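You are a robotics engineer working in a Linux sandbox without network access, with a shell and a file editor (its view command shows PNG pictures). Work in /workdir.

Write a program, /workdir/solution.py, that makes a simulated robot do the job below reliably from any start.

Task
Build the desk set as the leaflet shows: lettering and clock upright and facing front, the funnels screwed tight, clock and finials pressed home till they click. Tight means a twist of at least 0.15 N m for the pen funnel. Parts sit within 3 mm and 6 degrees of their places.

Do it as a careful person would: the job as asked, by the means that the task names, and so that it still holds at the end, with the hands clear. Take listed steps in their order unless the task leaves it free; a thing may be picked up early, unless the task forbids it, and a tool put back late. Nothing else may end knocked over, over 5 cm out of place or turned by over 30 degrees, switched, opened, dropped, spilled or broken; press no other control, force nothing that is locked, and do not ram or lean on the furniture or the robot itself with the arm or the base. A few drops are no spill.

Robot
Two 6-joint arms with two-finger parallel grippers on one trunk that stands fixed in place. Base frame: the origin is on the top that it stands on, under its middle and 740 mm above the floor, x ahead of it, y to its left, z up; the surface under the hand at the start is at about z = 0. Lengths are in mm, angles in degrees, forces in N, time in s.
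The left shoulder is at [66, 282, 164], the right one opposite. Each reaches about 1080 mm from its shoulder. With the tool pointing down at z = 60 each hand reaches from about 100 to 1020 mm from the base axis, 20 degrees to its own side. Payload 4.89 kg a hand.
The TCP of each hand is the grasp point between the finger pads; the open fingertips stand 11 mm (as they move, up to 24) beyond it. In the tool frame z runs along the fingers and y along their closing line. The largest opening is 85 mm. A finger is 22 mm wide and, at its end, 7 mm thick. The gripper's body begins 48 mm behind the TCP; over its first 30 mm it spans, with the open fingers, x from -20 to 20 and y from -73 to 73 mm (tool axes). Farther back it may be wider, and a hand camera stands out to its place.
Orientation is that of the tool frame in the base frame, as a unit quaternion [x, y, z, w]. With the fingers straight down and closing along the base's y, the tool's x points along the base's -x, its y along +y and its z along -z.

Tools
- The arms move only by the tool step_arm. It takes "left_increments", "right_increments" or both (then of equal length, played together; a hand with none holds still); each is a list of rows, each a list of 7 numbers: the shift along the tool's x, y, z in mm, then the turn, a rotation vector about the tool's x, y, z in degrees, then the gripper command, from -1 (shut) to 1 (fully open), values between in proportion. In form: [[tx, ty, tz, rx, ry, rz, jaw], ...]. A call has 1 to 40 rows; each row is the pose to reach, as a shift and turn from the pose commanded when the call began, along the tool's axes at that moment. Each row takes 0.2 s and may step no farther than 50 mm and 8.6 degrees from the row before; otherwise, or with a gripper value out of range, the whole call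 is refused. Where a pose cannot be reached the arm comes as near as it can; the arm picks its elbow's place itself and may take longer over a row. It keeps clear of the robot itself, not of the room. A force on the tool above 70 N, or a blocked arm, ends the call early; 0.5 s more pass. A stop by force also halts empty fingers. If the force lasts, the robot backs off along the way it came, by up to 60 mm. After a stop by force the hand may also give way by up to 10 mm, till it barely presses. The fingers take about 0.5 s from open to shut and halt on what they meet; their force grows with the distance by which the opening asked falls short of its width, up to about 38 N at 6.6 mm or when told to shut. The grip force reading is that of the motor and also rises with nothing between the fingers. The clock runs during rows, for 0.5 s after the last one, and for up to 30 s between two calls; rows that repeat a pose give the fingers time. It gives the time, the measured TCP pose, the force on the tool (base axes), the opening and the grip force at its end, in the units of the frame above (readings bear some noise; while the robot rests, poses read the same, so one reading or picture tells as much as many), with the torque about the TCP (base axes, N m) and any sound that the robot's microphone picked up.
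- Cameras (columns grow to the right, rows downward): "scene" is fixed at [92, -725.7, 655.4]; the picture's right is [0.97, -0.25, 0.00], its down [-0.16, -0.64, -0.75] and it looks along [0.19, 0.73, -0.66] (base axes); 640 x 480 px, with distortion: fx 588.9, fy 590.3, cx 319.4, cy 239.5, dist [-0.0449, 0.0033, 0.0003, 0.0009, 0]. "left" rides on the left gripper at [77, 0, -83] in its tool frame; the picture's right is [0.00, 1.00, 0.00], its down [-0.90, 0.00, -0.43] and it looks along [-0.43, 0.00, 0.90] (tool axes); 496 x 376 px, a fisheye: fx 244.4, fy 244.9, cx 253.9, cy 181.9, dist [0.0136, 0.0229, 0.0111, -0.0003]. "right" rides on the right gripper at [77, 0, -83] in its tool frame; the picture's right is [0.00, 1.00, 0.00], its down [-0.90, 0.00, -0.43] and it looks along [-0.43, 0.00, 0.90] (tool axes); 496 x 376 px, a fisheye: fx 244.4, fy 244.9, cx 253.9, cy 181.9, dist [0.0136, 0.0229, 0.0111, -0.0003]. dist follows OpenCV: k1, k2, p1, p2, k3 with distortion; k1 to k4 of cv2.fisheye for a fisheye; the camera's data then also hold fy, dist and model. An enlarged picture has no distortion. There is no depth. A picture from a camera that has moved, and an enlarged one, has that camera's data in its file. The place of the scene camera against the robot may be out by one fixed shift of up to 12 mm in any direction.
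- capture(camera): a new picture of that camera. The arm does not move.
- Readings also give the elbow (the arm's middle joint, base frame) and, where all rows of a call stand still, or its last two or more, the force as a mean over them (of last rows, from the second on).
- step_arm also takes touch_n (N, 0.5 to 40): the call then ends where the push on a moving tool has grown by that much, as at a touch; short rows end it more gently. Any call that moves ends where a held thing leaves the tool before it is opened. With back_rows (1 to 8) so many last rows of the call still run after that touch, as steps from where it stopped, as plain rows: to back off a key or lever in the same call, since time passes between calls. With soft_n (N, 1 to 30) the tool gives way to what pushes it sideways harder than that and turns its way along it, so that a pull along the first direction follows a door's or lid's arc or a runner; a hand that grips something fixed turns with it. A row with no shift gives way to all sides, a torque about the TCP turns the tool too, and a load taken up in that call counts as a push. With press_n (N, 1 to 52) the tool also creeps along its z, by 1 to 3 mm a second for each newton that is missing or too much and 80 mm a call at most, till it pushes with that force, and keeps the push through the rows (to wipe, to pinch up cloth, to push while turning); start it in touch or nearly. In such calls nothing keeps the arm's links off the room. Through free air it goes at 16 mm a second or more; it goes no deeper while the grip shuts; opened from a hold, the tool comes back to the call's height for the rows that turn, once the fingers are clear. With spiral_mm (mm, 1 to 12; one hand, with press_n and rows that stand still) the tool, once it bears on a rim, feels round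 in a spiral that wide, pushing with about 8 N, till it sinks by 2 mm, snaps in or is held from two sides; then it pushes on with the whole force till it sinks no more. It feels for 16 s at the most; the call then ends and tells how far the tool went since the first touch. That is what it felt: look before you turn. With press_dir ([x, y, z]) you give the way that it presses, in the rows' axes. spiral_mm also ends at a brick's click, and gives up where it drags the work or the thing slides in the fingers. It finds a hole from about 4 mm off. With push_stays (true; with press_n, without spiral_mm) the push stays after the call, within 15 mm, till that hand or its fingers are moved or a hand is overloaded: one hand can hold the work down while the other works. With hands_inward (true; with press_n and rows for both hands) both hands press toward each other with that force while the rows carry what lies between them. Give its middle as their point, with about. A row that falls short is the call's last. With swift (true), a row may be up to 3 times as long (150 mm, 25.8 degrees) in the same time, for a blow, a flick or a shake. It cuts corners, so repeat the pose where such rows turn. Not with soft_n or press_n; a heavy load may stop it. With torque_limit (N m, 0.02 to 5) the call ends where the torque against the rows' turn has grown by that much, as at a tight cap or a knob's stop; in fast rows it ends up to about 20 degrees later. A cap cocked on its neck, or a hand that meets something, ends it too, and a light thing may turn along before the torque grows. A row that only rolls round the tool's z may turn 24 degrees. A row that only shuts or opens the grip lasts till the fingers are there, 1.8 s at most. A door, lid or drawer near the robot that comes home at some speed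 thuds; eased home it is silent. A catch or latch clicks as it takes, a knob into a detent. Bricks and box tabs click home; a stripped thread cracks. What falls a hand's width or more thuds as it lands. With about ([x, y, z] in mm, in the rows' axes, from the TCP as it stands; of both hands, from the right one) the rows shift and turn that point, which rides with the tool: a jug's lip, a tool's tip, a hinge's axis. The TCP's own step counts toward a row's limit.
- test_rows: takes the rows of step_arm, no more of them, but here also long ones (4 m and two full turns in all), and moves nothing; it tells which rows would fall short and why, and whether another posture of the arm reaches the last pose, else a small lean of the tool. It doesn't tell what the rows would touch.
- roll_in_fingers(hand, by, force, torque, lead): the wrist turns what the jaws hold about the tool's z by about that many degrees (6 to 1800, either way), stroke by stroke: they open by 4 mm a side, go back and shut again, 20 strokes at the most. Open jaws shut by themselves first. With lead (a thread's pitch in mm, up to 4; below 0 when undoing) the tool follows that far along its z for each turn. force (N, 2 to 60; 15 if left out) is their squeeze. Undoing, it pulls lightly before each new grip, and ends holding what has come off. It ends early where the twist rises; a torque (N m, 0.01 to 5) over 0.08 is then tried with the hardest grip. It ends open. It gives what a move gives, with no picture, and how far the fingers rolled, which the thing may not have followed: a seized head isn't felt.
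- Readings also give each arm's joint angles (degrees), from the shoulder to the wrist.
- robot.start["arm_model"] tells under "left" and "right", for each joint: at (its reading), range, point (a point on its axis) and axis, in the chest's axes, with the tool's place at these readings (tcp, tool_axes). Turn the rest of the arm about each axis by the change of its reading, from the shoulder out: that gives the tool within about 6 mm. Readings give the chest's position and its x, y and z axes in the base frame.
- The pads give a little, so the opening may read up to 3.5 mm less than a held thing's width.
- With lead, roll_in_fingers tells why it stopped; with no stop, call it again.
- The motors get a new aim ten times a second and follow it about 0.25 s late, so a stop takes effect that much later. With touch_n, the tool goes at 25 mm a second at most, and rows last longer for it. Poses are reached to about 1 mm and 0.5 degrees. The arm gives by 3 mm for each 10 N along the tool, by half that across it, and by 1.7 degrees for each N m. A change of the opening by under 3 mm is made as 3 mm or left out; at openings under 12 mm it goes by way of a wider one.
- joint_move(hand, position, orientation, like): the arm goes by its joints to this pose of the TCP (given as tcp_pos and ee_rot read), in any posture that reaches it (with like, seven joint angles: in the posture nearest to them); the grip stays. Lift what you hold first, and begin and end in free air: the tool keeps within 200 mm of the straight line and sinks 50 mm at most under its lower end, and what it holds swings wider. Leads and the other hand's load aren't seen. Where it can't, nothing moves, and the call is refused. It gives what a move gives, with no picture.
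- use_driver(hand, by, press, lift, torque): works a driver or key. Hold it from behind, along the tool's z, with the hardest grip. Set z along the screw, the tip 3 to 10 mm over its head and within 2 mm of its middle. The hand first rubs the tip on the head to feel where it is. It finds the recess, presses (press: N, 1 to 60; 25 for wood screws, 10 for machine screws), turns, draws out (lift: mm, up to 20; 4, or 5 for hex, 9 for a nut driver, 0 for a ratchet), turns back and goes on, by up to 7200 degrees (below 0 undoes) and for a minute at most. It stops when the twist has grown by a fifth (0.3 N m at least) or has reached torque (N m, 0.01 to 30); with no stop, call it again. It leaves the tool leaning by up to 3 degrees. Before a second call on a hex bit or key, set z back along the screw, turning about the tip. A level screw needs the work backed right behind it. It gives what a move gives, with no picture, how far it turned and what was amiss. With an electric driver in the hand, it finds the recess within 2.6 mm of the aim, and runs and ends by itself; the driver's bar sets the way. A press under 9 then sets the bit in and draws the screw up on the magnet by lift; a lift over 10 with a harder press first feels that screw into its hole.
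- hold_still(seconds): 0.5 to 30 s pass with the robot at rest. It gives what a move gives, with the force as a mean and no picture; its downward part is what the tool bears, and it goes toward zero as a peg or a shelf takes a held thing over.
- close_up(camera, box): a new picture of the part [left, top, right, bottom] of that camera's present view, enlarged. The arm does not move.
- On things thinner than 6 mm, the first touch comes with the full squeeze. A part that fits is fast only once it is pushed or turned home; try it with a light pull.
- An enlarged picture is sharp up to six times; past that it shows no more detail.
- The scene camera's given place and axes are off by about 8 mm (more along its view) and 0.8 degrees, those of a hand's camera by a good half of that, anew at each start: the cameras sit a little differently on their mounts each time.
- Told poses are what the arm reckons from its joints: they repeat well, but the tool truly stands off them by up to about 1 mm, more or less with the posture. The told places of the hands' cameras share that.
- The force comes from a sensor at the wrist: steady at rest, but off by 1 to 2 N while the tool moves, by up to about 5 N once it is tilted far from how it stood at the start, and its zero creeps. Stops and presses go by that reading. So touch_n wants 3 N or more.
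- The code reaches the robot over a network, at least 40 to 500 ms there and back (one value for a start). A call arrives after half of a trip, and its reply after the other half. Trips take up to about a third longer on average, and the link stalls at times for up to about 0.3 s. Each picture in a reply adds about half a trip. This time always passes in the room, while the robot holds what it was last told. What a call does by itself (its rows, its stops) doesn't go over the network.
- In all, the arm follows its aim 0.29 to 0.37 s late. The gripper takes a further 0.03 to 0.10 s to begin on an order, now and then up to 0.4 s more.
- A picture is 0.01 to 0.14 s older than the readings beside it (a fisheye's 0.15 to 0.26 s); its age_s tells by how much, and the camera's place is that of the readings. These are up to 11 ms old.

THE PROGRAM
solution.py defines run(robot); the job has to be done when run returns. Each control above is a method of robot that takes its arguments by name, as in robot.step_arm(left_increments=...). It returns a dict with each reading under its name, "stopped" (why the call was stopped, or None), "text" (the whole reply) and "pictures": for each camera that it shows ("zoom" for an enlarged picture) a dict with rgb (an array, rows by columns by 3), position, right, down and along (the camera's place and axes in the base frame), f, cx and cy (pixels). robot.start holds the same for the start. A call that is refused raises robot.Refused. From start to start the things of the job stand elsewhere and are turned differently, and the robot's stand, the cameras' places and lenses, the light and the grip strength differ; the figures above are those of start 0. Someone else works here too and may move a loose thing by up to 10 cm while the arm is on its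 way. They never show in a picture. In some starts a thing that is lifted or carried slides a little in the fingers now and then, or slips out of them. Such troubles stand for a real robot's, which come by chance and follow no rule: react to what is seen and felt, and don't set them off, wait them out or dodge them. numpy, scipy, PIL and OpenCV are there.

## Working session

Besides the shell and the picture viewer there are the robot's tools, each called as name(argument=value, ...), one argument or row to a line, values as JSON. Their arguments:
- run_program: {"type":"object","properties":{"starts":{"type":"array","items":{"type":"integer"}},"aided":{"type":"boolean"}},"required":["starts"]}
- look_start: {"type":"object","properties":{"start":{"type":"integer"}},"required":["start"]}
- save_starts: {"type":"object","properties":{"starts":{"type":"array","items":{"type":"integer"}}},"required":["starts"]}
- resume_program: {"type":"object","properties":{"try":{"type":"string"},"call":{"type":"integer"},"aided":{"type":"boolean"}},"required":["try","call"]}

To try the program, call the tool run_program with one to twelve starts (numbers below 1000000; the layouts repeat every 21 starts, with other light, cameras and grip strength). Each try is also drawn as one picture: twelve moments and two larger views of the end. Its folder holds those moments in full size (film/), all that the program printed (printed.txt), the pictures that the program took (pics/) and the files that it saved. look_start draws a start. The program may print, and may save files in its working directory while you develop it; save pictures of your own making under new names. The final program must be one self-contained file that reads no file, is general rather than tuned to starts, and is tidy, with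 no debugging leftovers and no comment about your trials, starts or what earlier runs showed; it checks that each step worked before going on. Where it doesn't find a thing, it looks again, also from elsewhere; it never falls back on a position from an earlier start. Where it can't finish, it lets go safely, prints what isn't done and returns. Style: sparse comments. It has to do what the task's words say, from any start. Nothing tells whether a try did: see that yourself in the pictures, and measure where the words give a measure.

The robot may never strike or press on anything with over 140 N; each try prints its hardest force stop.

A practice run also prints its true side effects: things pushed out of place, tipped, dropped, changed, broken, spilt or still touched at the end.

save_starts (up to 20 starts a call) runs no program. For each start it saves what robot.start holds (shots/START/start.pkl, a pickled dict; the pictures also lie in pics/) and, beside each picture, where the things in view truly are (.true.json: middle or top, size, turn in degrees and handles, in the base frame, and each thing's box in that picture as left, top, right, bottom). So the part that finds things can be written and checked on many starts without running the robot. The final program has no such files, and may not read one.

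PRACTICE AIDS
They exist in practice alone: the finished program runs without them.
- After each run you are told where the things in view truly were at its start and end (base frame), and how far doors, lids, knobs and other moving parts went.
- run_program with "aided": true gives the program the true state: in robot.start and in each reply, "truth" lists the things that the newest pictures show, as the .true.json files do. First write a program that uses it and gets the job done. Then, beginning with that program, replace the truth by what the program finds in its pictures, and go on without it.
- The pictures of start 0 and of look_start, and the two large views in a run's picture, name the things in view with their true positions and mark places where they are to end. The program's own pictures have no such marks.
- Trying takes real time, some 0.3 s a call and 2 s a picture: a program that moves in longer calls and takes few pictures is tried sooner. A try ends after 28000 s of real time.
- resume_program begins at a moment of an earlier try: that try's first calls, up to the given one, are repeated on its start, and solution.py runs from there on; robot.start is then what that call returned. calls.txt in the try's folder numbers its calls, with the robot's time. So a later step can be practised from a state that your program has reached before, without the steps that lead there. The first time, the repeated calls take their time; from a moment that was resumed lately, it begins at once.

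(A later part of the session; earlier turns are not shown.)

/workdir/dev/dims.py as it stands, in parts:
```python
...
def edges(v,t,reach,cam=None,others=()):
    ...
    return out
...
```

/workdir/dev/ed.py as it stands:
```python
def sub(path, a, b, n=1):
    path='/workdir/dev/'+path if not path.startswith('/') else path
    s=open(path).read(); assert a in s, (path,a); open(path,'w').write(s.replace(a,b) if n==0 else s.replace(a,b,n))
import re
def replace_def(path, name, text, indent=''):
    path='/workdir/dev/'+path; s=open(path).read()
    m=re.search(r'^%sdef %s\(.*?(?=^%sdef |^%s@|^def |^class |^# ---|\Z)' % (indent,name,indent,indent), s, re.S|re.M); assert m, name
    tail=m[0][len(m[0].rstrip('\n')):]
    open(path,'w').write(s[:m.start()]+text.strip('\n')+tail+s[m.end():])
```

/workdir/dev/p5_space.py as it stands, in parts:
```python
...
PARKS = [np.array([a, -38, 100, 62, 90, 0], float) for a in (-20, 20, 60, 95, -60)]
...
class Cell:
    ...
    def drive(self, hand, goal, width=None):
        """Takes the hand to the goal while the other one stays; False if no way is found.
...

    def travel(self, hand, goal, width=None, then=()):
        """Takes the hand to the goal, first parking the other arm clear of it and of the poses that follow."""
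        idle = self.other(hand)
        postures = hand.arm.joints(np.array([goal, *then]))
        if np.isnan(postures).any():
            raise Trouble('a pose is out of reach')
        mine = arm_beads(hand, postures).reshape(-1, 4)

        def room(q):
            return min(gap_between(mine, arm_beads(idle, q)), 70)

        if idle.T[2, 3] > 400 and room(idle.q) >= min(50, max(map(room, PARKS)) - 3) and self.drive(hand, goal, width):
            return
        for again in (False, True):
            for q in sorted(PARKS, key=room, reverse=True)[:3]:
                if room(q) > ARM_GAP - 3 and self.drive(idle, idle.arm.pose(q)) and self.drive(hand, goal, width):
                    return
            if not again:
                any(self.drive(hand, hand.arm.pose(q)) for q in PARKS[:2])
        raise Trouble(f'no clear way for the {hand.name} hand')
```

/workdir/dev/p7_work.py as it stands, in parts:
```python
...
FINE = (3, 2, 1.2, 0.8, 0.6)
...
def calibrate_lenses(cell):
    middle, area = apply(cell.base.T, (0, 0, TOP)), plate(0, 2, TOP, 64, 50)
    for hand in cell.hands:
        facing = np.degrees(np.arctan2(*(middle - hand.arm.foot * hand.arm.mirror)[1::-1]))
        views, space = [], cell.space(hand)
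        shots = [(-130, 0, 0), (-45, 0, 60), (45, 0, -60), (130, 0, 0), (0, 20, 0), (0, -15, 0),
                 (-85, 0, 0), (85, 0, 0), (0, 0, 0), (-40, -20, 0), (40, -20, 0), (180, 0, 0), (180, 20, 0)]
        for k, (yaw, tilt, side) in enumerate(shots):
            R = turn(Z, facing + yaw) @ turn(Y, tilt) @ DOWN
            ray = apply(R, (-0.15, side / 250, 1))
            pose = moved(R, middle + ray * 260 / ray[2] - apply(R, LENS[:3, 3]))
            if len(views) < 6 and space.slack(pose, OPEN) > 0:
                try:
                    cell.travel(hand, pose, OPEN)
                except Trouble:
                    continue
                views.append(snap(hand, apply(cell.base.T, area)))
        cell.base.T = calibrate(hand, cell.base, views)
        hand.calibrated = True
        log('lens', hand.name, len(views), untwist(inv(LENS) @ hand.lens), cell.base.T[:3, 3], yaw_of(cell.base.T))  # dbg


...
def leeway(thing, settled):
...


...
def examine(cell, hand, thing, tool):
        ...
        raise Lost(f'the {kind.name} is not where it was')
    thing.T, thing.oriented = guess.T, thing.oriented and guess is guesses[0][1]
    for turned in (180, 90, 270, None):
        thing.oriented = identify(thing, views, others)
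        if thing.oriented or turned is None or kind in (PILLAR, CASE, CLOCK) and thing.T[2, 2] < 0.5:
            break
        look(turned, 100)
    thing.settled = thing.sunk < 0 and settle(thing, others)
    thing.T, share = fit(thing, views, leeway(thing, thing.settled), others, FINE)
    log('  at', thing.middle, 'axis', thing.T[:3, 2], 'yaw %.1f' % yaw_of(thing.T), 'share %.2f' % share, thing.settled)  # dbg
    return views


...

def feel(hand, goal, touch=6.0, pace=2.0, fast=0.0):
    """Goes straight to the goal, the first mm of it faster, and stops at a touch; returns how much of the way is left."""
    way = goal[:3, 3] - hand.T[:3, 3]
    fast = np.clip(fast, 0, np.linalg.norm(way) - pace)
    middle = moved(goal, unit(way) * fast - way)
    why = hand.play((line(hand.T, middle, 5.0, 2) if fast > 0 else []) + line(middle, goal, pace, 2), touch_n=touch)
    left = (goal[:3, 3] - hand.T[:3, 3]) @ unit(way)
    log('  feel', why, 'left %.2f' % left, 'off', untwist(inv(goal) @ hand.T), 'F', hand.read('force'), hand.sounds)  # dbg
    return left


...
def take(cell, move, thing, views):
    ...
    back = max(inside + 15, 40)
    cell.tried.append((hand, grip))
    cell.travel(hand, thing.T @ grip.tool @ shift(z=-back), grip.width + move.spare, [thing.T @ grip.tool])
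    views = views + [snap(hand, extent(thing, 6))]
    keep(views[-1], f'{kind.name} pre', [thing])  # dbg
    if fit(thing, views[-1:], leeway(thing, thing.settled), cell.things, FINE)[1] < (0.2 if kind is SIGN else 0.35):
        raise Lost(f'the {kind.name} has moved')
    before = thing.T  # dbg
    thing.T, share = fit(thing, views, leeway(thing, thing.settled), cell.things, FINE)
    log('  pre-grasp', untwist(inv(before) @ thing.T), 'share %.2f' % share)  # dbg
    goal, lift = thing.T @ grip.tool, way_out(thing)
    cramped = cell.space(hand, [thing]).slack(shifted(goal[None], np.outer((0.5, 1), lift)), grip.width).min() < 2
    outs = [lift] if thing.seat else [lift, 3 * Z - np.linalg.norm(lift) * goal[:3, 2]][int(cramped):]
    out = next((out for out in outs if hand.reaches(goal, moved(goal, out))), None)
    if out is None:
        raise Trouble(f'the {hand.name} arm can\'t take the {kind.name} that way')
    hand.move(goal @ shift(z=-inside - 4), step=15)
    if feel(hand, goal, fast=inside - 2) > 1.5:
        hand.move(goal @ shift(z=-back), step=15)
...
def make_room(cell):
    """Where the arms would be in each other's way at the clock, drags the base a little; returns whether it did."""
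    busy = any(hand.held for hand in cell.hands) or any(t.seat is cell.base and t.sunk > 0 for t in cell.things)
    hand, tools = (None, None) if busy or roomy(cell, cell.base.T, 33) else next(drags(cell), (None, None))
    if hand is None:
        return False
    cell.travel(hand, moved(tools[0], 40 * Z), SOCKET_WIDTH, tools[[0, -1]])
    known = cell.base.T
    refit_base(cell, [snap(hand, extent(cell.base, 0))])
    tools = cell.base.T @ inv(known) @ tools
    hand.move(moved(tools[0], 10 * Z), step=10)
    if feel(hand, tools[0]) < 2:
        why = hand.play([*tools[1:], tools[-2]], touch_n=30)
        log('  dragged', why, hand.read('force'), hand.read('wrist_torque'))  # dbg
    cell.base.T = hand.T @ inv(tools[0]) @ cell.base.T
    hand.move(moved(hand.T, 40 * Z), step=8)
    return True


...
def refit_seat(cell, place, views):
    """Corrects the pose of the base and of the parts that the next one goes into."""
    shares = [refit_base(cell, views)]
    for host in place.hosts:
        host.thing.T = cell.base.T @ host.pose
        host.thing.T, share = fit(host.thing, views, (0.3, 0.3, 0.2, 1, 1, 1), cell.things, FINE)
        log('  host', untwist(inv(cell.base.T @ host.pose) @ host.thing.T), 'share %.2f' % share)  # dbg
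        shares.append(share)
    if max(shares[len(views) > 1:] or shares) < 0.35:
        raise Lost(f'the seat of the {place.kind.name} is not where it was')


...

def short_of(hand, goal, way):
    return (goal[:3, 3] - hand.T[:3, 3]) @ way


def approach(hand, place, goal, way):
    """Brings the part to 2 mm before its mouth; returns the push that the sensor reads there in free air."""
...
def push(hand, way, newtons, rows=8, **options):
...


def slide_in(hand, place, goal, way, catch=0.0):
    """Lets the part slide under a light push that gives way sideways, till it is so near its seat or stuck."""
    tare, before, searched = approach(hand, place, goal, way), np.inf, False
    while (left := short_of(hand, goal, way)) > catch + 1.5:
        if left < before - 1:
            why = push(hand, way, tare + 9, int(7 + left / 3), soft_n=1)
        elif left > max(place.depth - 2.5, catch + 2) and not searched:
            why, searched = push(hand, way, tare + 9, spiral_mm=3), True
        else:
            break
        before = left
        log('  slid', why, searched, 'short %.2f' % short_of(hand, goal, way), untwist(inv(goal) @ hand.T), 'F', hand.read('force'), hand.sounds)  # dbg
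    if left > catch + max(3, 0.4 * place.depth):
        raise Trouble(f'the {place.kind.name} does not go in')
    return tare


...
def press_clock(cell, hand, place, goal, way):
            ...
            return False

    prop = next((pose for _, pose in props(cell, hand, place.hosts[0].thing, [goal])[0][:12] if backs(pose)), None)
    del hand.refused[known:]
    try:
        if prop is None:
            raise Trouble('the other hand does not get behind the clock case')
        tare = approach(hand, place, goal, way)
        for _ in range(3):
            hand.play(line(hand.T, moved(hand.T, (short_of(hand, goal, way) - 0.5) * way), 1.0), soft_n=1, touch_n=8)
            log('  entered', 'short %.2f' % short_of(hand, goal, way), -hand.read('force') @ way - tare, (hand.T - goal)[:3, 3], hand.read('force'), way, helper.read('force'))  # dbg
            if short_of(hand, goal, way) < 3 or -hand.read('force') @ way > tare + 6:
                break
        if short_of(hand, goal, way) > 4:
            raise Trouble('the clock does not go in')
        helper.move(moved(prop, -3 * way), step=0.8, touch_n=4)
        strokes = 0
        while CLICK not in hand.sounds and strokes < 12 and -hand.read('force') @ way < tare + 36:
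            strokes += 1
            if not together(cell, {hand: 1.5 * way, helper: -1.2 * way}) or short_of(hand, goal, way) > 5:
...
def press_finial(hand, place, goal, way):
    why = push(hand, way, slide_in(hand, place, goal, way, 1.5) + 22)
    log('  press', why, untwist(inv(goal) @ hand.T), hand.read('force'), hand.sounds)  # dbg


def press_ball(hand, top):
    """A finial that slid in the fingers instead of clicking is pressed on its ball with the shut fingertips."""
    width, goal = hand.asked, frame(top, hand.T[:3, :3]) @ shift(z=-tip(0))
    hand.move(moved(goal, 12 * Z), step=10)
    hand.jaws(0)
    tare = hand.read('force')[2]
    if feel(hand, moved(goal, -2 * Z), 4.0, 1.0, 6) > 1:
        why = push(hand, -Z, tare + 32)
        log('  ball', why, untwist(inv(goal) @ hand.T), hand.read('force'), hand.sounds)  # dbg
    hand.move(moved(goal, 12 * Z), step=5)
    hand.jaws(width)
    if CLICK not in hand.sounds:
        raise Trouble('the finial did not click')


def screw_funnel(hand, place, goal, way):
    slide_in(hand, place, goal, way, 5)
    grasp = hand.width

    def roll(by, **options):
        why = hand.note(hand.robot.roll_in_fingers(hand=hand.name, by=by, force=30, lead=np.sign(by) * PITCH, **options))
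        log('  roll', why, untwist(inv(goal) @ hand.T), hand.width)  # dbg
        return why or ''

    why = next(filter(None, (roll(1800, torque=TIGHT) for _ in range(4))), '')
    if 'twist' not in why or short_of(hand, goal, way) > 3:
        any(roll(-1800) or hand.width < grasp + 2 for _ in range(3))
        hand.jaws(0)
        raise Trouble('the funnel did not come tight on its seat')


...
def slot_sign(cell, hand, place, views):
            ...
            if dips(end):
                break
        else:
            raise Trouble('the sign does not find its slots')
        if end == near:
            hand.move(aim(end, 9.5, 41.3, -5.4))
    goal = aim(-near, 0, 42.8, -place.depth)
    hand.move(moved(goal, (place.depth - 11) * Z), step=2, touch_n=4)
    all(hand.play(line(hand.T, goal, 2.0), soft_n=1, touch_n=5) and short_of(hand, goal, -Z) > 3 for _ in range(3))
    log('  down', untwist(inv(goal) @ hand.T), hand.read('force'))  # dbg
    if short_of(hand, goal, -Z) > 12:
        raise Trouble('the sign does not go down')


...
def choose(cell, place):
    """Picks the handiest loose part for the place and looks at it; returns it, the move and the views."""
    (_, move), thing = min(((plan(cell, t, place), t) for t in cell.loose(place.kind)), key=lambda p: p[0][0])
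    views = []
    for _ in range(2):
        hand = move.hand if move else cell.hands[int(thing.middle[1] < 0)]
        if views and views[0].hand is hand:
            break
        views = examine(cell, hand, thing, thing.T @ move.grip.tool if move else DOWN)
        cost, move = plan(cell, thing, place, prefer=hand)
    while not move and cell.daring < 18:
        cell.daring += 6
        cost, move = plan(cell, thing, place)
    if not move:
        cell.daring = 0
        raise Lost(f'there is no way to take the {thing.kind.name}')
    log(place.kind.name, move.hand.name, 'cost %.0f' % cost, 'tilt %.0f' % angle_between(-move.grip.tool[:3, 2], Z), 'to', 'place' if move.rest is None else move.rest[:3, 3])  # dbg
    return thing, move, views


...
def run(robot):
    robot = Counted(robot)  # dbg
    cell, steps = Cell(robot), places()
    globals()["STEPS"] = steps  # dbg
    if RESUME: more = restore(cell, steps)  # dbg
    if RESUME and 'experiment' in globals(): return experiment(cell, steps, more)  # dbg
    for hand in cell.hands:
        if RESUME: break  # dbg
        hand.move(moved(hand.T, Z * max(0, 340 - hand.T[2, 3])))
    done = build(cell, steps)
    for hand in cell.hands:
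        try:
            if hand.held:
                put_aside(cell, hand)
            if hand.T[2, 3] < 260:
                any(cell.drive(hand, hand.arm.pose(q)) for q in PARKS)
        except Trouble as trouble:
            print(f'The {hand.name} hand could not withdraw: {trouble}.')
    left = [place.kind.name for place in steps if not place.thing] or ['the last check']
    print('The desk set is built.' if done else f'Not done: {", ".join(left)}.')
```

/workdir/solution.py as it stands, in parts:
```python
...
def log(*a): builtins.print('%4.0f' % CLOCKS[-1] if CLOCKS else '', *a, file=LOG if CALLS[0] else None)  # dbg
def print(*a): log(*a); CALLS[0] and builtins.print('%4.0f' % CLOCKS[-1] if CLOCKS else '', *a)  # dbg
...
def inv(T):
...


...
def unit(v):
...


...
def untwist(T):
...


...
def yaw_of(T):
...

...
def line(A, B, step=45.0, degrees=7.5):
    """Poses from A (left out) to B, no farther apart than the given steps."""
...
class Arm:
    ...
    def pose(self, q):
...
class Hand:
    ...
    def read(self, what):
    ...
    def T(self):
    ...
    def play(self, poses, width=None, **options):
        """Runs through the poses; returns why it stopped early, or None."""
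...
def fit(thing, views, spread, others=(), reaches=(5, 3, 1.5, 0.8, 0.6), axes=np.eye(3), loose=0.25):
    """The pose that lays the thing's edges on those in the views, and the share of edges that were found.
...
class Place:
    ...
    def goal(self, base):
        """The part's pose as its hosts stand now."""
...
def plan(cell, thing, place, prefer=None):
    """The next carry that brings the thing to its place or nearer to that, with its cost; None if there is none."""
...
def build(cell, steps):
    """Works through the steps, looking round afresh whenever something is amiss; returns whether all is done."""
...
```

```bash
cd /workdir
cat > dev/lint.py <<'E'
import ast, sys, re, collections
src = open(sys.argv[1]).read(); tree = ast.parse(src)
loads = collections.Counter(n.id for n in ast.walk(tree) if isinstance(n, ast.Name) and isinstance(n.ctx, ast.Load))
attrs = collections.Counter(n.attr for n in ast.walk(tree) if isinstance(n, ast.Attribute) and isinstance(n.ctx, ast.Load))
for n in tree.body:
    names = []
    if isinstance(n, (ast.FunctionDef, ast.ClassDef)): names = [n.name]
    elif isinstance(n, (ast.Import, ast.ImportFrom)): names = [(a.asname or a.name).split('.')[0] for a in n.names]
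    elif isinstance(n, ast.Assign): names = [m.id for t in n.targets for m in ast.walk(t) if isinstance(m, ast.Name) and isinstance(m.ctx, ast.Store)]
    for k in names:
        if not loads[k] and k != 'run': print('unused global', k, n.lineno)
    if isinstance(n, ast.ClassDef):
        for m in n.body:
            if isinstance(m, ast.FunctionDef) and not m.name.startswith('__') and not attrs[m.name]: print('unused method', m.name)
for n in ast.walk(tree):
    if isinstance(n, ast.Attribute) and isinstance(n.ctx, ast.Store) and not attrs[n.attr]: print('unused attribute', n.attr, n.lineno)
    if isinstance(n, ast.FunctionDef):
        used = {m.id for m in ast.walk(n) if isinstance(m, ast.Name) and isinstance(m.ctx, ast.Load)}
        for m in ast.walk(n):
            if isinstance(m, ast.Name) and isinstance(m.ctx, ast.Store) and m.id not in used and m.id != '_': print('unused local', n.name, m.id, m.lineno)
        for a in n.args.args:
            if a.arg not in used and a.arg != 'self': print('unused argument', n.name, a.arg)
    if isinstance(n, ast.Expr) and isinstance(n.value, ast.Call) and getattr(n.value.func, 'id', '') in ('any', 'all'): print('bare any/all', n.lineno)
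import builtins
stored = {m.id for m in ast.walk(tree) if isinstance(m, ast.Name) and isinstance(m.ctx, ast.Store)} | {m.name for m in ast.walk(tree) if isinstance(m, (ast.FunctionDef, ast.ClassDef))} | {m.arg for m in ast.walk(tree) if isinstance(m, ast.arg)} | {(a.asname or a.name).split('.')[0] for m in ast.walk(tree) if isinstance(m, (ast.Import, ast.ImportFrom)) for a in m.names} | {m.name for m in ast.walk(tree) if isinstance(m, ast.ExceptHandler)}
for k in loads:
    if k not in stored and not hasattr(builtins, k): print('UNDEFINED', k)
lines = src.split('\n'); print(len(lines), 'lines; over 120:', sum(len(l) > 120 for l in lines), 'over 130:', sum(len(l) > 130 for l in lines), 'over 140:', sum(len(l) > 140 for l in lines), 'max', max(map(len, lines)))
E
cat dev/build.sh; dev/build.sh -f; python3 dev/lint.py solution.py; dev/build.sh
```

```text
#!/bin/bash
# -f: final build without the debugging lines
cd /workdir/dev
if [ "$1" = "-f" ]; then cat p[1-9]_*.py | grep -v '# dbg$' > ../solution.py; else cat p[0-9]_*.py "$@" > ../solution.py; fi
python3 -c "import ast;ast.parse(open('/workdir/solution.py').read())"
unused local calibrate_lenses k 1670
unused local feel why 1804
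unused local take share 1832
unused local make_room why 1950
unused local slide_in why 2028
unused local slide_in why 2030
unused local press_finial why 2087
unused local press_ball why 2097
unused local choose cost 2324
unused local choose cost 2327
bare any/all 2183
bare any/all 2114
bare any/all 1325
bare any/all 2423
2428 lines; over 120: 58 over 130: 12 over 140: 0 max 138
```

```bash
cd /workdir; cat dev/p1_core.py dev/p4_tfind.py
```

```text
"""Builds the desk set in the leaflet's order with two arms, guided by the hand cameras."""
import itertools
import re
from collections import Counter
from copy import copy

import cv2
import numpy as np
from scipy.ndimage import gaussian_filter1d, minimum_filter1d
from scipy.optimize import least_squares
from scipy.spatial.transform import Rotation

X, Y, Z = np.eye(3)


class Trouble(Exception):
    """A step did not work; the caller may try it again."""


class Lost(Trouble):
    """A thing is not where it was seen."""


# ---------------------------------------------------------------- frames

def frame(p=(0, 0, 0), R=np.eye(3)):
    T = np.eye(4)
    T[:3, :3], T[:3, 3] = R, p
    return T


def shift(x=0.0, y=0.0, z=0.0):
    return frame((x, y, z))


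def turn(axis, degrees):
    return frame(R=cv2.Rodrigues(np.asarray(axis, float) * np.radians(degrees))[0])


def inv(T):
    return frame(-T[:3, :3].T @ T[:3, 3], T[:3, :3].T)


def apply(T, points):
    return np.asarray(points, float) @ T[:3, :3].T + T[:3, 3]


def unit(v):
    return v / (np.linalg.norm(v, axis=-1, keepdims=True) + 1e-12)


def rotvec(R):
    return np.degrees(Rotation.from_matrix(R[:3, :3]).as_rotvec())


def twist(v):
    """The frame with shift v[:3] and rotation vector v[3:] (degrees)."""
    return frame(v[:3], turn(v[3:], 1)[:3, :3])


def untwist(T):
    return np.r_[T[:3, 3], rotvec(T)]


def moved(T, v):
    return frame(T[:3, 3] + v, T[:3, :3])


def yaw_of(T):
    return np.degrees(np.arctan2(T[1, 0], T[0, 0]))


def angle_between(a, b):
    return np.degrees(np.arccos(np.clip(unit(a) @ unit(b), -1, 1)))


def wrap(degrees, period=360):
    return (degrees + period / 2) % period - period / 2


def heading(degrees):
    return np.array([np.cos(np.radians(degrees)), np.sin(np.radians(degrees)), 0])


def upright(p, yaw=0.0):
    return frame(p) @ turn(Z, yaw)


DOWN = turn(Y, 180)


def line(A, B, step=45.0, degrees=7.5):
    """Poses from A (left out) to B, no farther apart than the given steps."""
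    v = untwist(inv(A) @ B)
    n = int(np.ceil(max(np.linalg.norm(v[:3]) / step, np.linalg.norm(v[3:]) / degrees, 1)))
    return [A @ twist(v * k / n) for k in range(1, n + 1)]


# ---------------------------------------------------------------- finding things

CELL, MARGIN = 4.0, 50
PLAN = np.stack(np.meshgrid(np.arange(-56, 700, CELL), np.arange(-720, 720, CELL), [0.0], indexing='ij'), -1)[:, :, 0]
LEVEL = (8, 8, 1, 0.3, 0.3, 6)
WIDE = (14, 10, 7, 5, 3, 2, 1.5)


def from_above(views, layer, z):
    """The mean over all views of one of their layers, laid out on the plan at height z."""
    total, seen = np.zeros((2,) + PLAN.shape[:2], np.float32)
    for view in views:
        uv = np.float32(view.project(PLAN + z * Z))
        weight = cv2.remap(np.float32(view.fingers == 0), uv, None, cv2.INTER_NEAREST)
        total += weight * cv2.remap(np.float32(layer(view)), uv, None, cv2.INTER_LINEAR)
        seen += weight
    return total / np.maximum(seen, 1)


def oblongs(plan, half_x, half_y, count):
    """The places and turns at which the plan holds an oblong of this size, best first."""
    steps = np.arange(-36, 37) * CELL
    around = np.stack(np.meshgrid(steps, steps, [0.0], indexing='ij'), -1)[:, :, 0]
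    scores = []
    for yaw in range(0, 180, 5):
        out = (np.abs(apply(turn(Z, -yaw), around)[..., :2]) - (half_x, half_y)).max(-1)
        inside, border = out < 0, (out > 2) & (out < 16)
        scores.append(cv2.filter2D(plan, -1, np.float32(inside / inside.sum() - border / border.sum()), borderType=cv2.BORDER_CONSTANT))
    yaws, best, found = 5 * np.argmax(scores, 0), np.max(scores, 0) / 255, []
    for _ in range(count):
        at = np.unravel_index(best.argmax(), best.shape)
        found.append((float(best[at]), upright(PLAN[at], yaws[at])))
        best[(np.abs(apply(inv(found[-1][1]), PLAN)[..., :2]) < (half_x + 45, half_y + 45)).all(-1)] = -1
    return found


def best_views(views, point, count):
    def worth(view):
        return view.scale(point) * unit(view.camera[:3, 3] - point)[2] * (0.2 + view.shows(point, 60))

    return sorted([v for v in views if v.shows(point, 8)], key=worth)[-count:]


def agreement(thing, views, scenes=None):
    """The mean cover in the views that show the thing, without the worst third."""
    scores = [cover(v, thing, thing.T, scenes and scenes[v]) for v in best_views(views, thing.middle, 6)]
    scores = sorted(s for s in scores if s is not None)
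    return float(np.mean(scores[len(scores) // 3:])) * (1 if len(scores) > 1 or len(views) < 2 else 0.75) if scores else 0.0


def laid_on(thing, views, spread=LEVEL, reaches=WIDE, others=()):
    """Fits the thing to survey views; returns the share of its edges that were found."""
    chosen = best_views(views, thing.middle, 4)
    if not chosen:
        return 0.0
    thing.T, share = fit(thing, chosen, spread, others, reaches, loose=1.0)
    if thing.kind.fixture:
        thing.T = upright(thing.T[:3, 3] * [1, 1, 0], yaw_of(thing.T))
    return share


def find_base(views, known):
    """The base's pose; a base that is known already is not taken to have been turned round."""
    score, T = oblongs(from_above(views, lambda v: v.mask(GREEN), 18), 120, 58, 1)[0]
    if score < (0.15 if known else 0.3):
        return None
    ways = [Thing(BASE, T @ turn(Z, a)) for a in (0, 180)]
    if known:
        ways = [max(ways, key=lambda way: way.T[:3, 0] @ known.T[:3, 0]), Thing(BASE, known.T)]
    shares = [laid_on(base, views) for base in ways]
    marks = [fit(Thing(SOCKETS, b.T), best_views(views, b.middle, 4), LEVEL, reaches=(6, 4, 3, 2, 1), loose=3)[1] for b in ways]
    return ways[int(np.argmax(np.add(marks, shares)))].T


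def find_leaflet(views, base):
    plan = from_above(views, lambda v: v.mask(GREEN), 42)
    plan[(np.abs(apply(inv(base.T), PLAN)[..., :2]) < (150, 90)).all(-1)] = 0
    best = 0.35, None
    for _, T in oblongs(plan, 69, 17, 3):
        T = T @ turn(Z, 180 * (T[:3, 1] @ T[:3, 3] < 0))
        leaflet = Thing(LEAFLET, T @ frame(-LEAFLET.middle * [1, 1, 0]))
        best = max(best, (laid_on(leaflet, views) * min(1, 2 * agreement(leaflet, views)), leaflet), key=lambda b: b[0])
    return best[1]


def rack_load(rack, views):
    """The parts that stand in the rack's holes, each with its score."""
    homes = [(PILLAR, (x, -75, 22)) for x in (-28, 28)] + [(PEN, (x, 75, 6)) for x in (-28, 28)]
    load = [Thing(kind, rack.T @ frame(at), RACK_TOP, rack) for kind, at in homes]
    for thing in load:
        lean = 3 if thing.kind is PEN else 0.3
        laid_on(thing, views, (5, 5, 0.3, lean, lean, 0.3), WIDE[1:])
    return [(agreement(thing, views), thing) for thing in load]


def find_stands(views, known):
    """The rack with its load, the board and the neighbours' racks: all are slate blocks of much the same size."""
    def as_before(kind, T):
        return sum(t.T[:3, 0] @ T[:3, 0] for t in known if t.kind is kind and np.linalg.norm((t.T - T)[:3, 3]) < 115)

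    racks, boards, found = [], [], []
    for score, T in oblongs(from_above(views, lambda v: v.mask(SLATE), 24), 55, 100, 6):
        if score > 0.27 and np.linalg.norm(T[:3, 3]) > 90:
            rack, board = Thing(RACK, T), Thing(BOARD, T)
            laid_on(rack, views)
            boards.append((laid_on(board, views) * score + abs(as_before(BOARD, T)) / 2, T, board))
            for way in (Thing(RACK, rack.T @ turn(Z, a)) for a in (0, 180)):
                load = rack_load(way, views)
                parts = [Thing(SIGN, way.T @ shift(z=24), RACK_TOP, way)] + [thing for seen, thing in load if seen > 0.3]
                racks.append((np.mean([seen for seen, _ in load]) + as_before(RACK, way.T) / 2, T, way, *parts))
    for options in racks, boards:
        worth, T, *things = max(options, key=lambda option: option[0], default=(0, None))
        if worth > 0.3:
            found += things
            boards[:] = [option for option in boards if option[1] is not T]
    return found + [Thing(NEXT_DOOR, shift(*T[:2, 3]) @ np.diag([1, np.sign(T[1, 3]), 1, 1])) for _, T, _ in boards]


def support(things, point):
    """The height of what lies under a point, and the fixture that it belongs to."""
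    for thing in things:
        if thing.kind in (BASE, RACK, BOARD):
            T, half = thing.blocks()[0]
            if np.all(np.abs(apply(inv(T), point)[:2]) < half[:2] + 2):
                return 2 * half[2], thing
    return 0.0, None


def guesses_at(kind, view, uv, things):
    """Ways in which a thing of this kind may rest so that its middle shows at this pixel."""
    for level in (0.0, BOARD_TOP, TOP, RACK_TOP):
        for rest in kind.rests:
            middle = view.on_level(uv, level + apply(rest, kind.middle)[2])
            if any(support(things, middle + reach * heading(a))[0] == level for reach, a in ((0, 0), *zip([18] * 4, (0, 90, 180, 270)))):
                spun = kind.round and abs(rest[2, 2]) > 0.99
                for yaw in (0,) if spun else range(0, 180 if kind is CASE else 360, 20 if kind.radius < 30 else 5 if kind is PEN else 12):
                    yield upright(np.r_[middle[:2], level], yaw) @ rest


def centred(view, like, thing, T, scene):
    """Slides the pose level to where it covers its colour best; returns the cover and the pose."""
    found = stencil(view, thing, T, scene)
    if found is None:
        return 0.0, T
    middle = apply(T, thing.kind.middle)
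    reach = int(min(min(thing.kind.radius, 20) * 0.6 * view.scale(middle), MARGIN))
    window = tuple(slice(side.start + MARGIN - reach, side.stop + MARGIN + reach) for side in found[0])
    _, score, _, best = cv2.minMaxLoc(cv2.matchTemplate(like[window], found[1], cv2.TM_CCORR))
    return score, moved(T, view.on_level(view.project(middle) + best - reach, middle[2]) - middle)


def barred(things, point):
    """Whether no part of the set can be at this point."""
    blocks = [b for t in things if t.kind in (LEAFLET, NEXT_DOOR) for b in t.blocks()] + TRUNK
    inside = np.all((point > PLAN[0, 0] - 10)[:2] & (point < PLAN[-1, -1])[:2])
    behind = any(abs(x) < 235 and y > -98 for x, y, _ in (apply(inv(t.T), point) for t in things if t.kind is LEAFLET))
    return behind or not inside or block_gap(blocks, np.r_[point, 0.0][None]) < 2


def candidates(kind, views, things):
    """Things of this kind that the views may show besides the known ones, each with its score."""
    sockets = [Thing(SOCKETS, t.T) for t in things if t.kind is BASE]
    scenes = {view: backdrop(view, None, things + sockets) for view in views}
    likes = {view: view.mask(kind.colours[0]) * (scenes[view][1] == 0) for view in views}
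    size = np.prod(np.sort(kind.high - kind.low)[1:])
    patches = []
    for view in views:
        like = cv2.morphologyEx(np.uint8(likes[view] > 110), cv2.MORPH_CLOSE, np.ones((3, 3)))
        if kind is PEN:
            like |= (view.mask(GOLD) > 40) & cv2.dilate(like, np.ones((21, 21)))
        _, _, stats, centres = cv2.connectedComponentsWithStats(like)
        for (*_, area), uv in zip(stats[1:], centres[1:]):
            point, steep = view.on_level(uv, 15), -view.rays(uv)[2]
            if steep > 0.5 and 0.08 < area / view.scale(point) ** 2 / size < 3 and not barred(things, point):
                patches.append((steep * view.scale(point) * (0.3 + view.shows(point, 30)), view, uv))
    found, probe = [], Thing(kind, np.eye(4))
    for _, view, uv in sorted(patches, key=lambda p: -p[0]):
        if sum(np.linalg.norm(view.project(t.middle) - uv) < 0.4 * kind.radius * view.scale(t.middle) for _, t in found) > 2:
            continue
        like = np.pad(np.float32(likes[view]), MARGIN)
        tried = sorted((centred(view, like, probe, T, scenes[view]) for T in guesses_at(kind, view, uv, things)), key=lambda g: -g[0])
        scored = [(agreement(t, views, scenes), t) for t in (Thing(kind, T) for score, T in tried[:8] if score > 0.3)]
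        for score, thing in sorted(scored, key=lambda s: -s[0])[:2]:
            if score > 0.2:
                flat = np.abs(thing.T[2, :3]).max() > 0.9999
                share = laid_on(thing, views, (4, 4, 1, 1, 1, 10) if flat else (4, 4, 3, 8, 8, 10), (4, 3, 2, 1.5, 1), things)
                found.append((agreement(thing, views, scenes) * (0.5 + 0.5 * share), thing))
    return found


def doubts(thing, mirages):
    """How often a closer look has not found such a thing there."""
    return sum(old.kind is thing.kind and np.linalg.norm(old.middle - thing.middle) < 15 for old in mirages)


def find_parts(wanted, views, things, mirages):
    """Finds as many of the wanted kinds (a list, with repeats) as the views show; finds that proved false rank last."""
    wanted, found = list(wanted), []
    scored = [c for kind in dict.fromkeys(wanted) for c in candidates(kind, views, things)]
    for score, thing in sorted(scored, key=lambda c: doubts(c[1], mirages) - c[0]):
        taken = block_gap([b for t in found for b in t.blocks()], np.r_[thing.middle, 0.0][None]) < 3
        if score > 0.3 + 0.15 * doubts(thing, mirages) and thing.kind in wanted and not taken and not barred(things, thing.middle):
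            thing.seat = support(things, thing.middle)[1]
            wanted.remove(thing.kind)
            found.append(thing)
    return found


def settle(thing, things):
    """Sets a pose that is nearly a plain rest exactly so; of a lying round thing it turns the x axis upward."""
    kind, middle = thing.kind, thing.middle
    R = thing.T[:3, :3]
    if kind.round and abs(R[2, 2]) < 0.95:
        y = unit(np.cross(R[:, 2], Z))
        R = np.c_[np.cross(y, R[:, 2]), y, R[:, 2]]
    thing.T = frame(middle - R @ kind.middle, R)
    level = support(things, middle)[0]
    for rest, twin in itertools.product(kind.rests[:3 if kind is CASE else 2], kind.twins):
        up = R @ (rest @ twin)[2, :3]
        height = level + apply(rest, kind.middle)[2]
        if angle_between(up, Z) < 5 and abs(middle[2] - height) < 2.5:
            R = turn(unit(np.cross(up, Z)), angle_between(up, Z))[:3, :3] @ R
            thing.T = frame(np.r_[middle[:2], height] - R @ kind.middle, R)
            return True
    return False


def orient_board(things):
    """The board's short pegs are at the finials' end."""
    for board in [t for t in things if t.kind is BOARD]:
        ends = [apply(inv(board.T), t.middle)[1] * (1 if t.kind is FUNNEL else -1) for t in things
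                if t.kind in (FINIAL, FUNNEL) and support(things, t.middle)[1] is board]
        board.T = board.T @ turn(Z, 180 * (sum(ends) < 0))
```

```bash
cd /workdir; grep -n -B6 -A8 "seat of the finial" runs/043_start19/log.txt | cut -c1-170; cat > /tmp/e.py <<'E'
import sys; sys.path.insert(0, 'dev')
from ed import sub
f = 'p7_work.py'
sub(f, """    if max(shares[len(views) > 1:] or shares) < 0.35:
""", """    # Close over the polished base, glare may hide most edges.
    if max(shares[len(views) > 1:] or shares) < (0.35 if place.hosts or len(views) == 1 else 0.18):
""")
sub(f, "for k, (yaw, tilt, side) in enumerate(shots):", "for yaw, tilt, side in shots:")
sub(f, """    why = hand.play((line(hand.T, middle, 5.0, 2) if fast > 0 else []) + line(middle, goal, pace, 2), touch_n=touch)
    left = (goal[:3, 3] - hand.T[:3, 3]) @ unit(way)
    log('  feel', why, 'left %.2f' % left, 'off', untwist(inv(goal) @ hand.T), 'F', hand.read('force'), hand.sounds)  # dbg
    return left
""", """    hand.play((line(hand.T, middle, 5.0, 2) if fast > 0 else []) + line(middle, goal, pace, 2), touch_n=touch)
    log('  feel', (hand.reply['stopped'] or '')[:18], 'left %.2f' % short_of(hand, goal, unit(way)), 'off', untwist(inv(goal) @ hand.T), 'F', hand.read('force'), hand.sounds)  # dbg
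    return short_of(hand, goal, unit(way))
""")
sub(f, """def short_of(hand, goal, way):
    return (goal[:3, 3] - hand.T[:3, 3]) @ way


""", "")
sub(f, "def feel(hand, goal,", """def short_of(hand, goal, way):
    return (goal[:3, 3] - hand.T[:3, 3]) @ way


def feel(hand, goal,""")
sub(f, """    thing.T, share = fit(thing, views, leeway(thing, thing.settled), others, FINE)
    log('  at', thing.middle, 'axis', thing.T[:3, 2], 'yaw %.1f' % yaw_of(thing.T), 'share %.2f' % share, thing.settled)  # dbg
""", """    thing.T = fit(thing, views, leeway(thing, thing.settled), others, FINE)[0]
    log('  at', thing.middle, 'axis', thing.T[:3, 2], 'yaw %.1f' % yaw_of(thing.T), thing.settled)  # dbg
""")
sub(f, """    thing.T, share = fit(thing, views, leeway(thing, thing.settled), cell.things, FINE)
    log('  pre-grasp', untwist(inv(before) @ thing.T), 'share %.2f' % share)  # dbg
""", """    thing.T = fit(thing, views, leeway(thing, thing.settled), cell.things, FINE)[0]
    log('  pre-grasp', untwist(inv(before) @ thing.T))  # dbg
""")
sub(f, """        why = hand.play([*tools[1:], tools[-2]], touch_n=30)
        log('  dragged', why, """, """        hand.play([*tools[1:], tools[-2]], touch_n=30)
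        log('  dragged', hand.reply['stopped'], """)
sub(f, """            why = push(hand, way, tare + 9, int(7 + left / 3), soft_n=1)
""", """            push(hand, way, tare + 9, int(7 + left / 3), soft_n=1)
""")
sub(f, """            why, searched = push(hand, way, tare + 9, spiral_mm=3), True
""", """            push(hand, way, tare + 9, spiral_mm=3)
            searched = True
""")
sub(f, "log('  slid', why, searched,", "log('  slid', hand.reply['stopped'], searched,")
sub(f, """    why = push(hand, way, slide_in(hand, place, goal, way, 1.5) + 22)
    log('  press', why, """, """    push(hand, way, slide_in(hand, place, goal, way, 1.5) + 22)
    log('  press', hand.reply['stopped'], """)
sub(f, """        why = push(hand, -Z, tare + 32)
        log('  ball', why, """, """        push(hand, -Z, tare + 32)
        log('  ball', hand.reply['stopped'], """)
sub(f, "        cost, move = plan(cell, thing, place, prefer=hand)", "        move = plan(cell, thing, place, prefer=hand)[1]")
sub(f, "        cost, move = plan(cell, thing, place)\n", "        move = plan(cell, thing, place)[1]\n")
sub(f, "move.hand.name, 'cost %.0f' % cost, 'tilt", "move.hand.name, 'tilt")
sub(f, """        any(roll(-1800) or hand.width < grasp + 2 for _ in range(3))
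""", """        for _ in range(3):
            if roll(-1800) or hand.width < grasp + 2:
                break
""")
sub(f, """    all(hand.play(line(hand.T, goal, 2.0), soft_n=1, touch_n=5) and short_of(hand, goal, -Z) > 3 for _ in range(3))
""", """    for _ in range(3):
        if not hand.play(line(hand.T, goal, 2.0), soft_n=1, touch_n=5) or short_of(hand, goal, -Z) <= 3:
            break
""")
sub(f, """                any(cell.drive(hand, hand.arm.pose(q)) for q in PARKS)
""", """                cell.park(hand, PARKS)
""")
sub('p5_space.py', """                any(self.drive(hand, hand.arm.pose(q)) for q in PARKS[:2])
""", """                self.park(hand, PARKS[:2])
""")
sub('p5_space.py', """    def travel(self, hand""", """    def park(self, hand, postures):
        return any(self.drive(hand, hand.arm.pose(q)) for q in postures)

    def travel(self, hand""")
E
python3 /tmp/e.py; dev/build.sh -f; python3 dev/lint.py solution.py; dev/build.sh; grep -n '.\{121,\}' dev/p[1-7]_*.py | grep -v '# dbg$'
```

```text
182- 677   pre-grasp [ 0.09  0.04  0.16  0.04  0.06 -0.11] share 1.00
183- 682   feel None left 0.08 off [-0.47  0.26 -0.09  0.1   0.31 -0.2 ] F [-0.2 -0.6 -0.7] 
184- 683   width 15.2 29.5 F [-0.6 -0.5  0. ]
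185- 686 ckpt 333 held finial
186- 692   base [ 0.7  -1.3   0.36  0.    0.   -0.13] share 0.70
187- 692   host [-0.    0.01  0.14 -0.22 -0.89 -2.5 ] share 0.32
188: 692 Trying again: the seat of the finial is not where it was.
189- 724   base [-0.62  0.41 -0.09 -0.    0.   -0.06] share 0.83
190- 724   verify cased clock [ 0.11 -0.05 -0.88 -0.25  0.29  0.17] share 0.56 cover 0.33
191- 724   verify pillar [-0.14 -0.12 -1.93 -0.32  0.28 -0.08] share 0.81 cover 0.66
192- 724   verify pillar [-0.06  0.17 -1.59  0.29 -0.36 -0.33] share 0.97 cover 0.64
193- 726   base [ 0.16 -0.16 -0.22  0.    0.01 -0.03] share 0.58
194- 726   verify sign [  0.14   3.38 -12.02 -27.14   1.01   1.15] share 0.87 cover 0.37
195- 730   base [ 0.16 -0.01  0.1  -0.    0.02 -0.03] share 0.95
196- 740   base [-0.15 -0.41 -0.25  0.    0.02  0.11] share 0.92
2436 lines; over 120: 58 over 130: 12 over 140: 0 max 138
dev/p2_arm.py:23:    knuckle = np.array([0, y + 22.5 + 31 * (1 - width / OPEN) * (1 - 0.1 * width / OPEN) - 4, t - 95 + 6 * (1 - width / OPEN)])
dev/p4_kinds.py:7:    """A convex part of a thing, or with a face a flat patch. Higher layers are drawn later; marks tell twin poses apart."""
dev/p4_kinds.py:75:    return upended(height, leaning(0.9, width, (60, 53, -42)) + [Grip((0, 0, 5), width, 4, roll) for roll in range(0, 360, 30)])
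dev/p4_kinds.py:91:    def __init__(self, name, colours, pieces, blocks=None, ups=(Z,), twins=(), grips=(), turning=(), release=9, fixture=False):
dev/p4_kinds.py:161:             *[Piece(PLAIN, lathe((3, TOP), (3, 37.8), (1.8, STUD_TOP)) + (*at, 0), 3, against=GREEN) for at in STUDS_AT]],
dev/p4_kinds.py:170:                 [block((-120, -58, 0), (120, 70, 38)), block((-110, -38, 0), (110, 70, 120)), block((-130, 55, 0), (200, 600, 170)),
dev/p4_kinds.py:171:                  block((-25, -45, 0), (310, 600, 12), shift(150) @ turn(Y, -60)), block((230, -45, 0), (400, 600, 200))],
dev/p4_kinds.py:194:             turning=[Grip((0, 0, 12), 45, 8, roll) for roll in ANY_ROLL] + leaning(2, 45, (20, -20, 35)) + face_down(17, 45))
dev/p4_kinds.py:197:                   [CASE.pieces[0], *[Piece(p.colour, apply(CLOCK_IN_CASE, p.points), p.layer, -Y if p.layer else None, against=p.against)
dev/p4_kinds.py:199:                   CASE.blocks + [(CLOCK_IN_CASE @ T, half) for T, half in CLOCK.blocks], ups=(-Y, Z, X), grips=CASE.grips,
dev/p4_kinds.py:224:               [Piece(GOLD, lathe((16, 0), (16, 6), (10, 8), (3.5, 9))), Piece(GOLD, lathe((3.46, 9)), 1, Z, trust=0.5)],
dev/p4_sight.py:42:    """Points on each piece's visible edges: in the room, in the picture, their normals, and if the colour ends there."""
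dev/p4_sight.py:82:        like = cv2.remap(view.mask(piece.against or piece.colour), u, v, cv2.INTER_LINEAR, borderMode=cv2.BORDER_REPLICATE)
dev/p4_sight.py:120:                rows.append(np.c_[m, np.radians(np.cross(P - middle, m)), m @ across.T, fat, error, sure, 0 * fat + piece.trust])
dev/p4_sight.py:126:            weight = trust * sure / (1 + (error / max(0.45 * reach, 2 * noise)) ** 2) * min(1, 25 / len(rows)) / noise ** 2
dev/p4_sight.py:130:            shares.append(np.average((sure > 0.35) * (np.abs(error) < 0.2 + 1.3 / scale), weights=trust) * min(1, len(rows) / 12))
dev/p4_sight.py:163:    """How well the thing's colours at this pose fill their places in the view and end there; None if it is out of sight."""
dev/p4_sight.py:185:        inside, outside = sampled(light, view, T, [[(r, side * y, 52) for r in np.linspace(3.8, 6.2, 6) for side in (1, -1)]
dev/p4_sight.py:231:    spread = np.r_[50, 50, 0.7, 0.15, 0.15, 10, 4, 4, 7, 0.5, 0.5, 0.5, np.tile([0.15, 0.15, 0.15, 0.06, 0.06, 0.06], len(seen))]
dev/p4_tfind.py:30:        scores.append(cv2.filter2D(plan, -1, np.float32(inside / inside.sum() - border / border.sum()), borderType=cv2.BORDER_CONSTANT))
dev/p4_tfind.py:50:    return float(np.mean(scores[len(scores) // 3:])) * (1 if len(scores) > 1 or len(views) < 2 else 0.75) if scores else 0.0
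dev/p4_tfind.py:73:    marks = [fit(Thing(SOCKETS, b.T), best_views(views, b.middle, 4), LEVEL, reaches=(6, 4, 3, 2, 1), loose=3)[1] for b in ways]
dev/p4_tfind.py:111:                parts = [Thing(SIGN, way.T @ shift(z=24), RACK_TOP, way)] + [thing for seen, thing in load if seen > 0.3]
dev/p4_tfind.py:136:            if any(support(things, middle + reach * heading(a))[0] == level for reach, a in ((0, 0), *zip([18] * 4, (0, 90, 180, 270)))):
dev/p4_tfind.py:138:                for yaw in (0,) if spun else range(0, 180 if kind is CASE else 360, 20 if kind.radius < 30 else 5 if kind is PEN else 12):
dev/p4_tfind.py:180:        if sum(np.linalg.norm(view.project(t.middle) - uv) < 0.4 * kind.radius * view.scale(t.middle) for _, t in found) > 2:
dev/p4_tfind.py:183:        tried = sorted((centred(view, like, probe, T, scenes[view]) for T in guesses_at(kind, view, uv, things)), key=lambda g: -g[0])
dev/p4_tfind.py:188:                share = laid_on(thing, views, (4, 4, 1, 1, 1, 10) if flat else (4, 4, 3, 8, 8, 10), (4, 3, 2, 1.5, 1), things)
dev/p4_tfind.py:204:        if score > 0.3 + 0.15 * doubts(thing, mirages) and thing.kind in wanted and not taken and not barred(things, thing.middle):
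dev/p5_space.py:53:        """A clear way from start to goal as a list of poses, or None. It rises first if it leads far, and slows near things."""
dev/p5_space.py:76:        heights = (0, 150, 210, 270, 340) if span < 330 else (210, 270, 150, 340, 0) if load is None else (110, 160, 210, 270, 340, 0)
dev/p5_space.py:109:        q = branch[-1] + (aim - branch[-1]) * min(1, draw.uniform(60, 400) / np.linalg.norm((aim - branch[-1]) * LEVERS))
dev/p5_space.py:148:        others = [arm_beads(idle, idle.q, idle.width)] if as_it_is else [arm_beads(idle, q) for q in PARKS[::2] + PARKS[3:4]]
dev/p6_plan.py:62:    """One carry: to the part's place (spun about its own axis), or else to a resting pose, let go with a lean from that."""
dev/p6_plan.py:87:        backs = space.slack(tools[some, None] @ np.array([shift(z=-d) for d in (10, back / 2, back)]), min(width + spare, OPEN))
dev/p6_plan.py:109:            costs = effort(space, thing.T @ np.array([g.tool for g in some]), width, spare, way_out(thing), APPROACH, not thing.seat)
dev/p6_plan.py:133:    for (x, z), (side, tilt), roll in itertools.product(((0, 60), (0, 80), (13, 80), (-13, 80)), leans, range(0, 360, 45)):
dev/p6_plan.py:145:    """For each of the hand's poses at the clock, the other hand's poses behind the case, as (cost, pose), best first."""
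dev/p6_plan.py:166:    return {grip: (costs + found[0][0], spins) for (grip, (costs, spins)), found in zip(fits.items(), backings) if found}
dev/p6_plan.py:213:    """The lean from a resting pose with which this grip can leave the part, or None. A disc may topple onto its back."""
dev/p6_plan.py:253:                costs = costs + np.nan_to_num(swing(hand, part.T @ grip.tool, place.goal(cell.base) @ spins @ grip.tool))
dev/p6_plan.py:254:                cost += dislike(hand, grip) * (part is thing) + np.linalg.norm(part.middle - hand.arm.foot * hand.arm.mirror) / 200
dev/p6_plan.py:259:        return min([cost for hand in cell.hands for cost, _, _ in takes(spaces[hand], part, righting)], default=np.inf), None
dev/p6_plan.py:264:    holds = [(hand, *take) for hand in cell.hands for take in ways_to_hold(hand, thing, kind.turning + kind.grips + present)]
dev/p6_plan.py:277:                ways += [(c, k, Move(hand, grip, spare, rest=poses[k], lean=lean)) for k, c in enumerate(costs) if c < np.inf]
dev/p7_work.py:33:    """Takes the hand, turned as near to this tool pose as it can be, to see the point from so far aside of straight on."""
dev/p7_work.py:34:    options = np.array(list(itertools.product((0, 35, 80, 130), (0, 25, -25, 55, -55, 90, -90, 135, -135, 180), (0, 20, -20))))
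dev/p7_work.py:35:    poses = np.array([frame(point) @ turn(Z, yaw) @ frame(R=tool[:3, :3]) @ turn(Y, lean) @ shift(aside - 77, 0, -rise - more)
dev/p7_work.py:197:    """Goes straight to the goal, the first mm of it faster, and stops at a touch; returns how much of the way is left."""
dev/p7_work.py:306:    """Corrects the held sign's pose by the corners under the camera. How much farther it hangs can't be seen edge-on."""
dev/p7_work.py:365:    T, share = fit(cell.base, views[-1:], (2 * scope, 2 * scope, 0.4, 0.05, 0.05, 0.7 * scope), cell.things, (5,) + FINE)
dev/p7_work.py:388:    """Carries the part to just before its place and measures both; returns the tool pose that seats it, and the way in."""
dev/p7_work.py:428:    return hand.play([hand.T] * rows, press_n=float(np.clip(newtons, 1, 50)), press_dir=(way @ hand.T[:3, :3]).tolist(), **options)
dev/p7_work.py:464:            return cell.drive(helper, moved(pose, 3 * way + 30 * Z), 0) and not helper.move(moved(pose, 3 * way), step=6, touch_n=5) \
dev/p7_work.py:489:        while (pushes := np.array([-hand.read('force') @ way - tare, helper.read('force') @ way])).min() > 4.5 and strokes:
dev/p7_work.py:524:        why = hand.note(hand.robot.roll_in_fingers(hand=hand.name, by=by, force=30, lead=np.sign(by) * PITCH, **options))
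dev/p7_work.py:541:    goals = [frame(apply(host.thing.T, PILLAR.high * Z), level) @ frame(-under_pads) @ inv(load.pose) for host in place.hosts]
dev/p7_work.py:690:    """A part that is nowhere else to be seen may have slid into its place. If it has yet to be made fast, it stays loose."""
```

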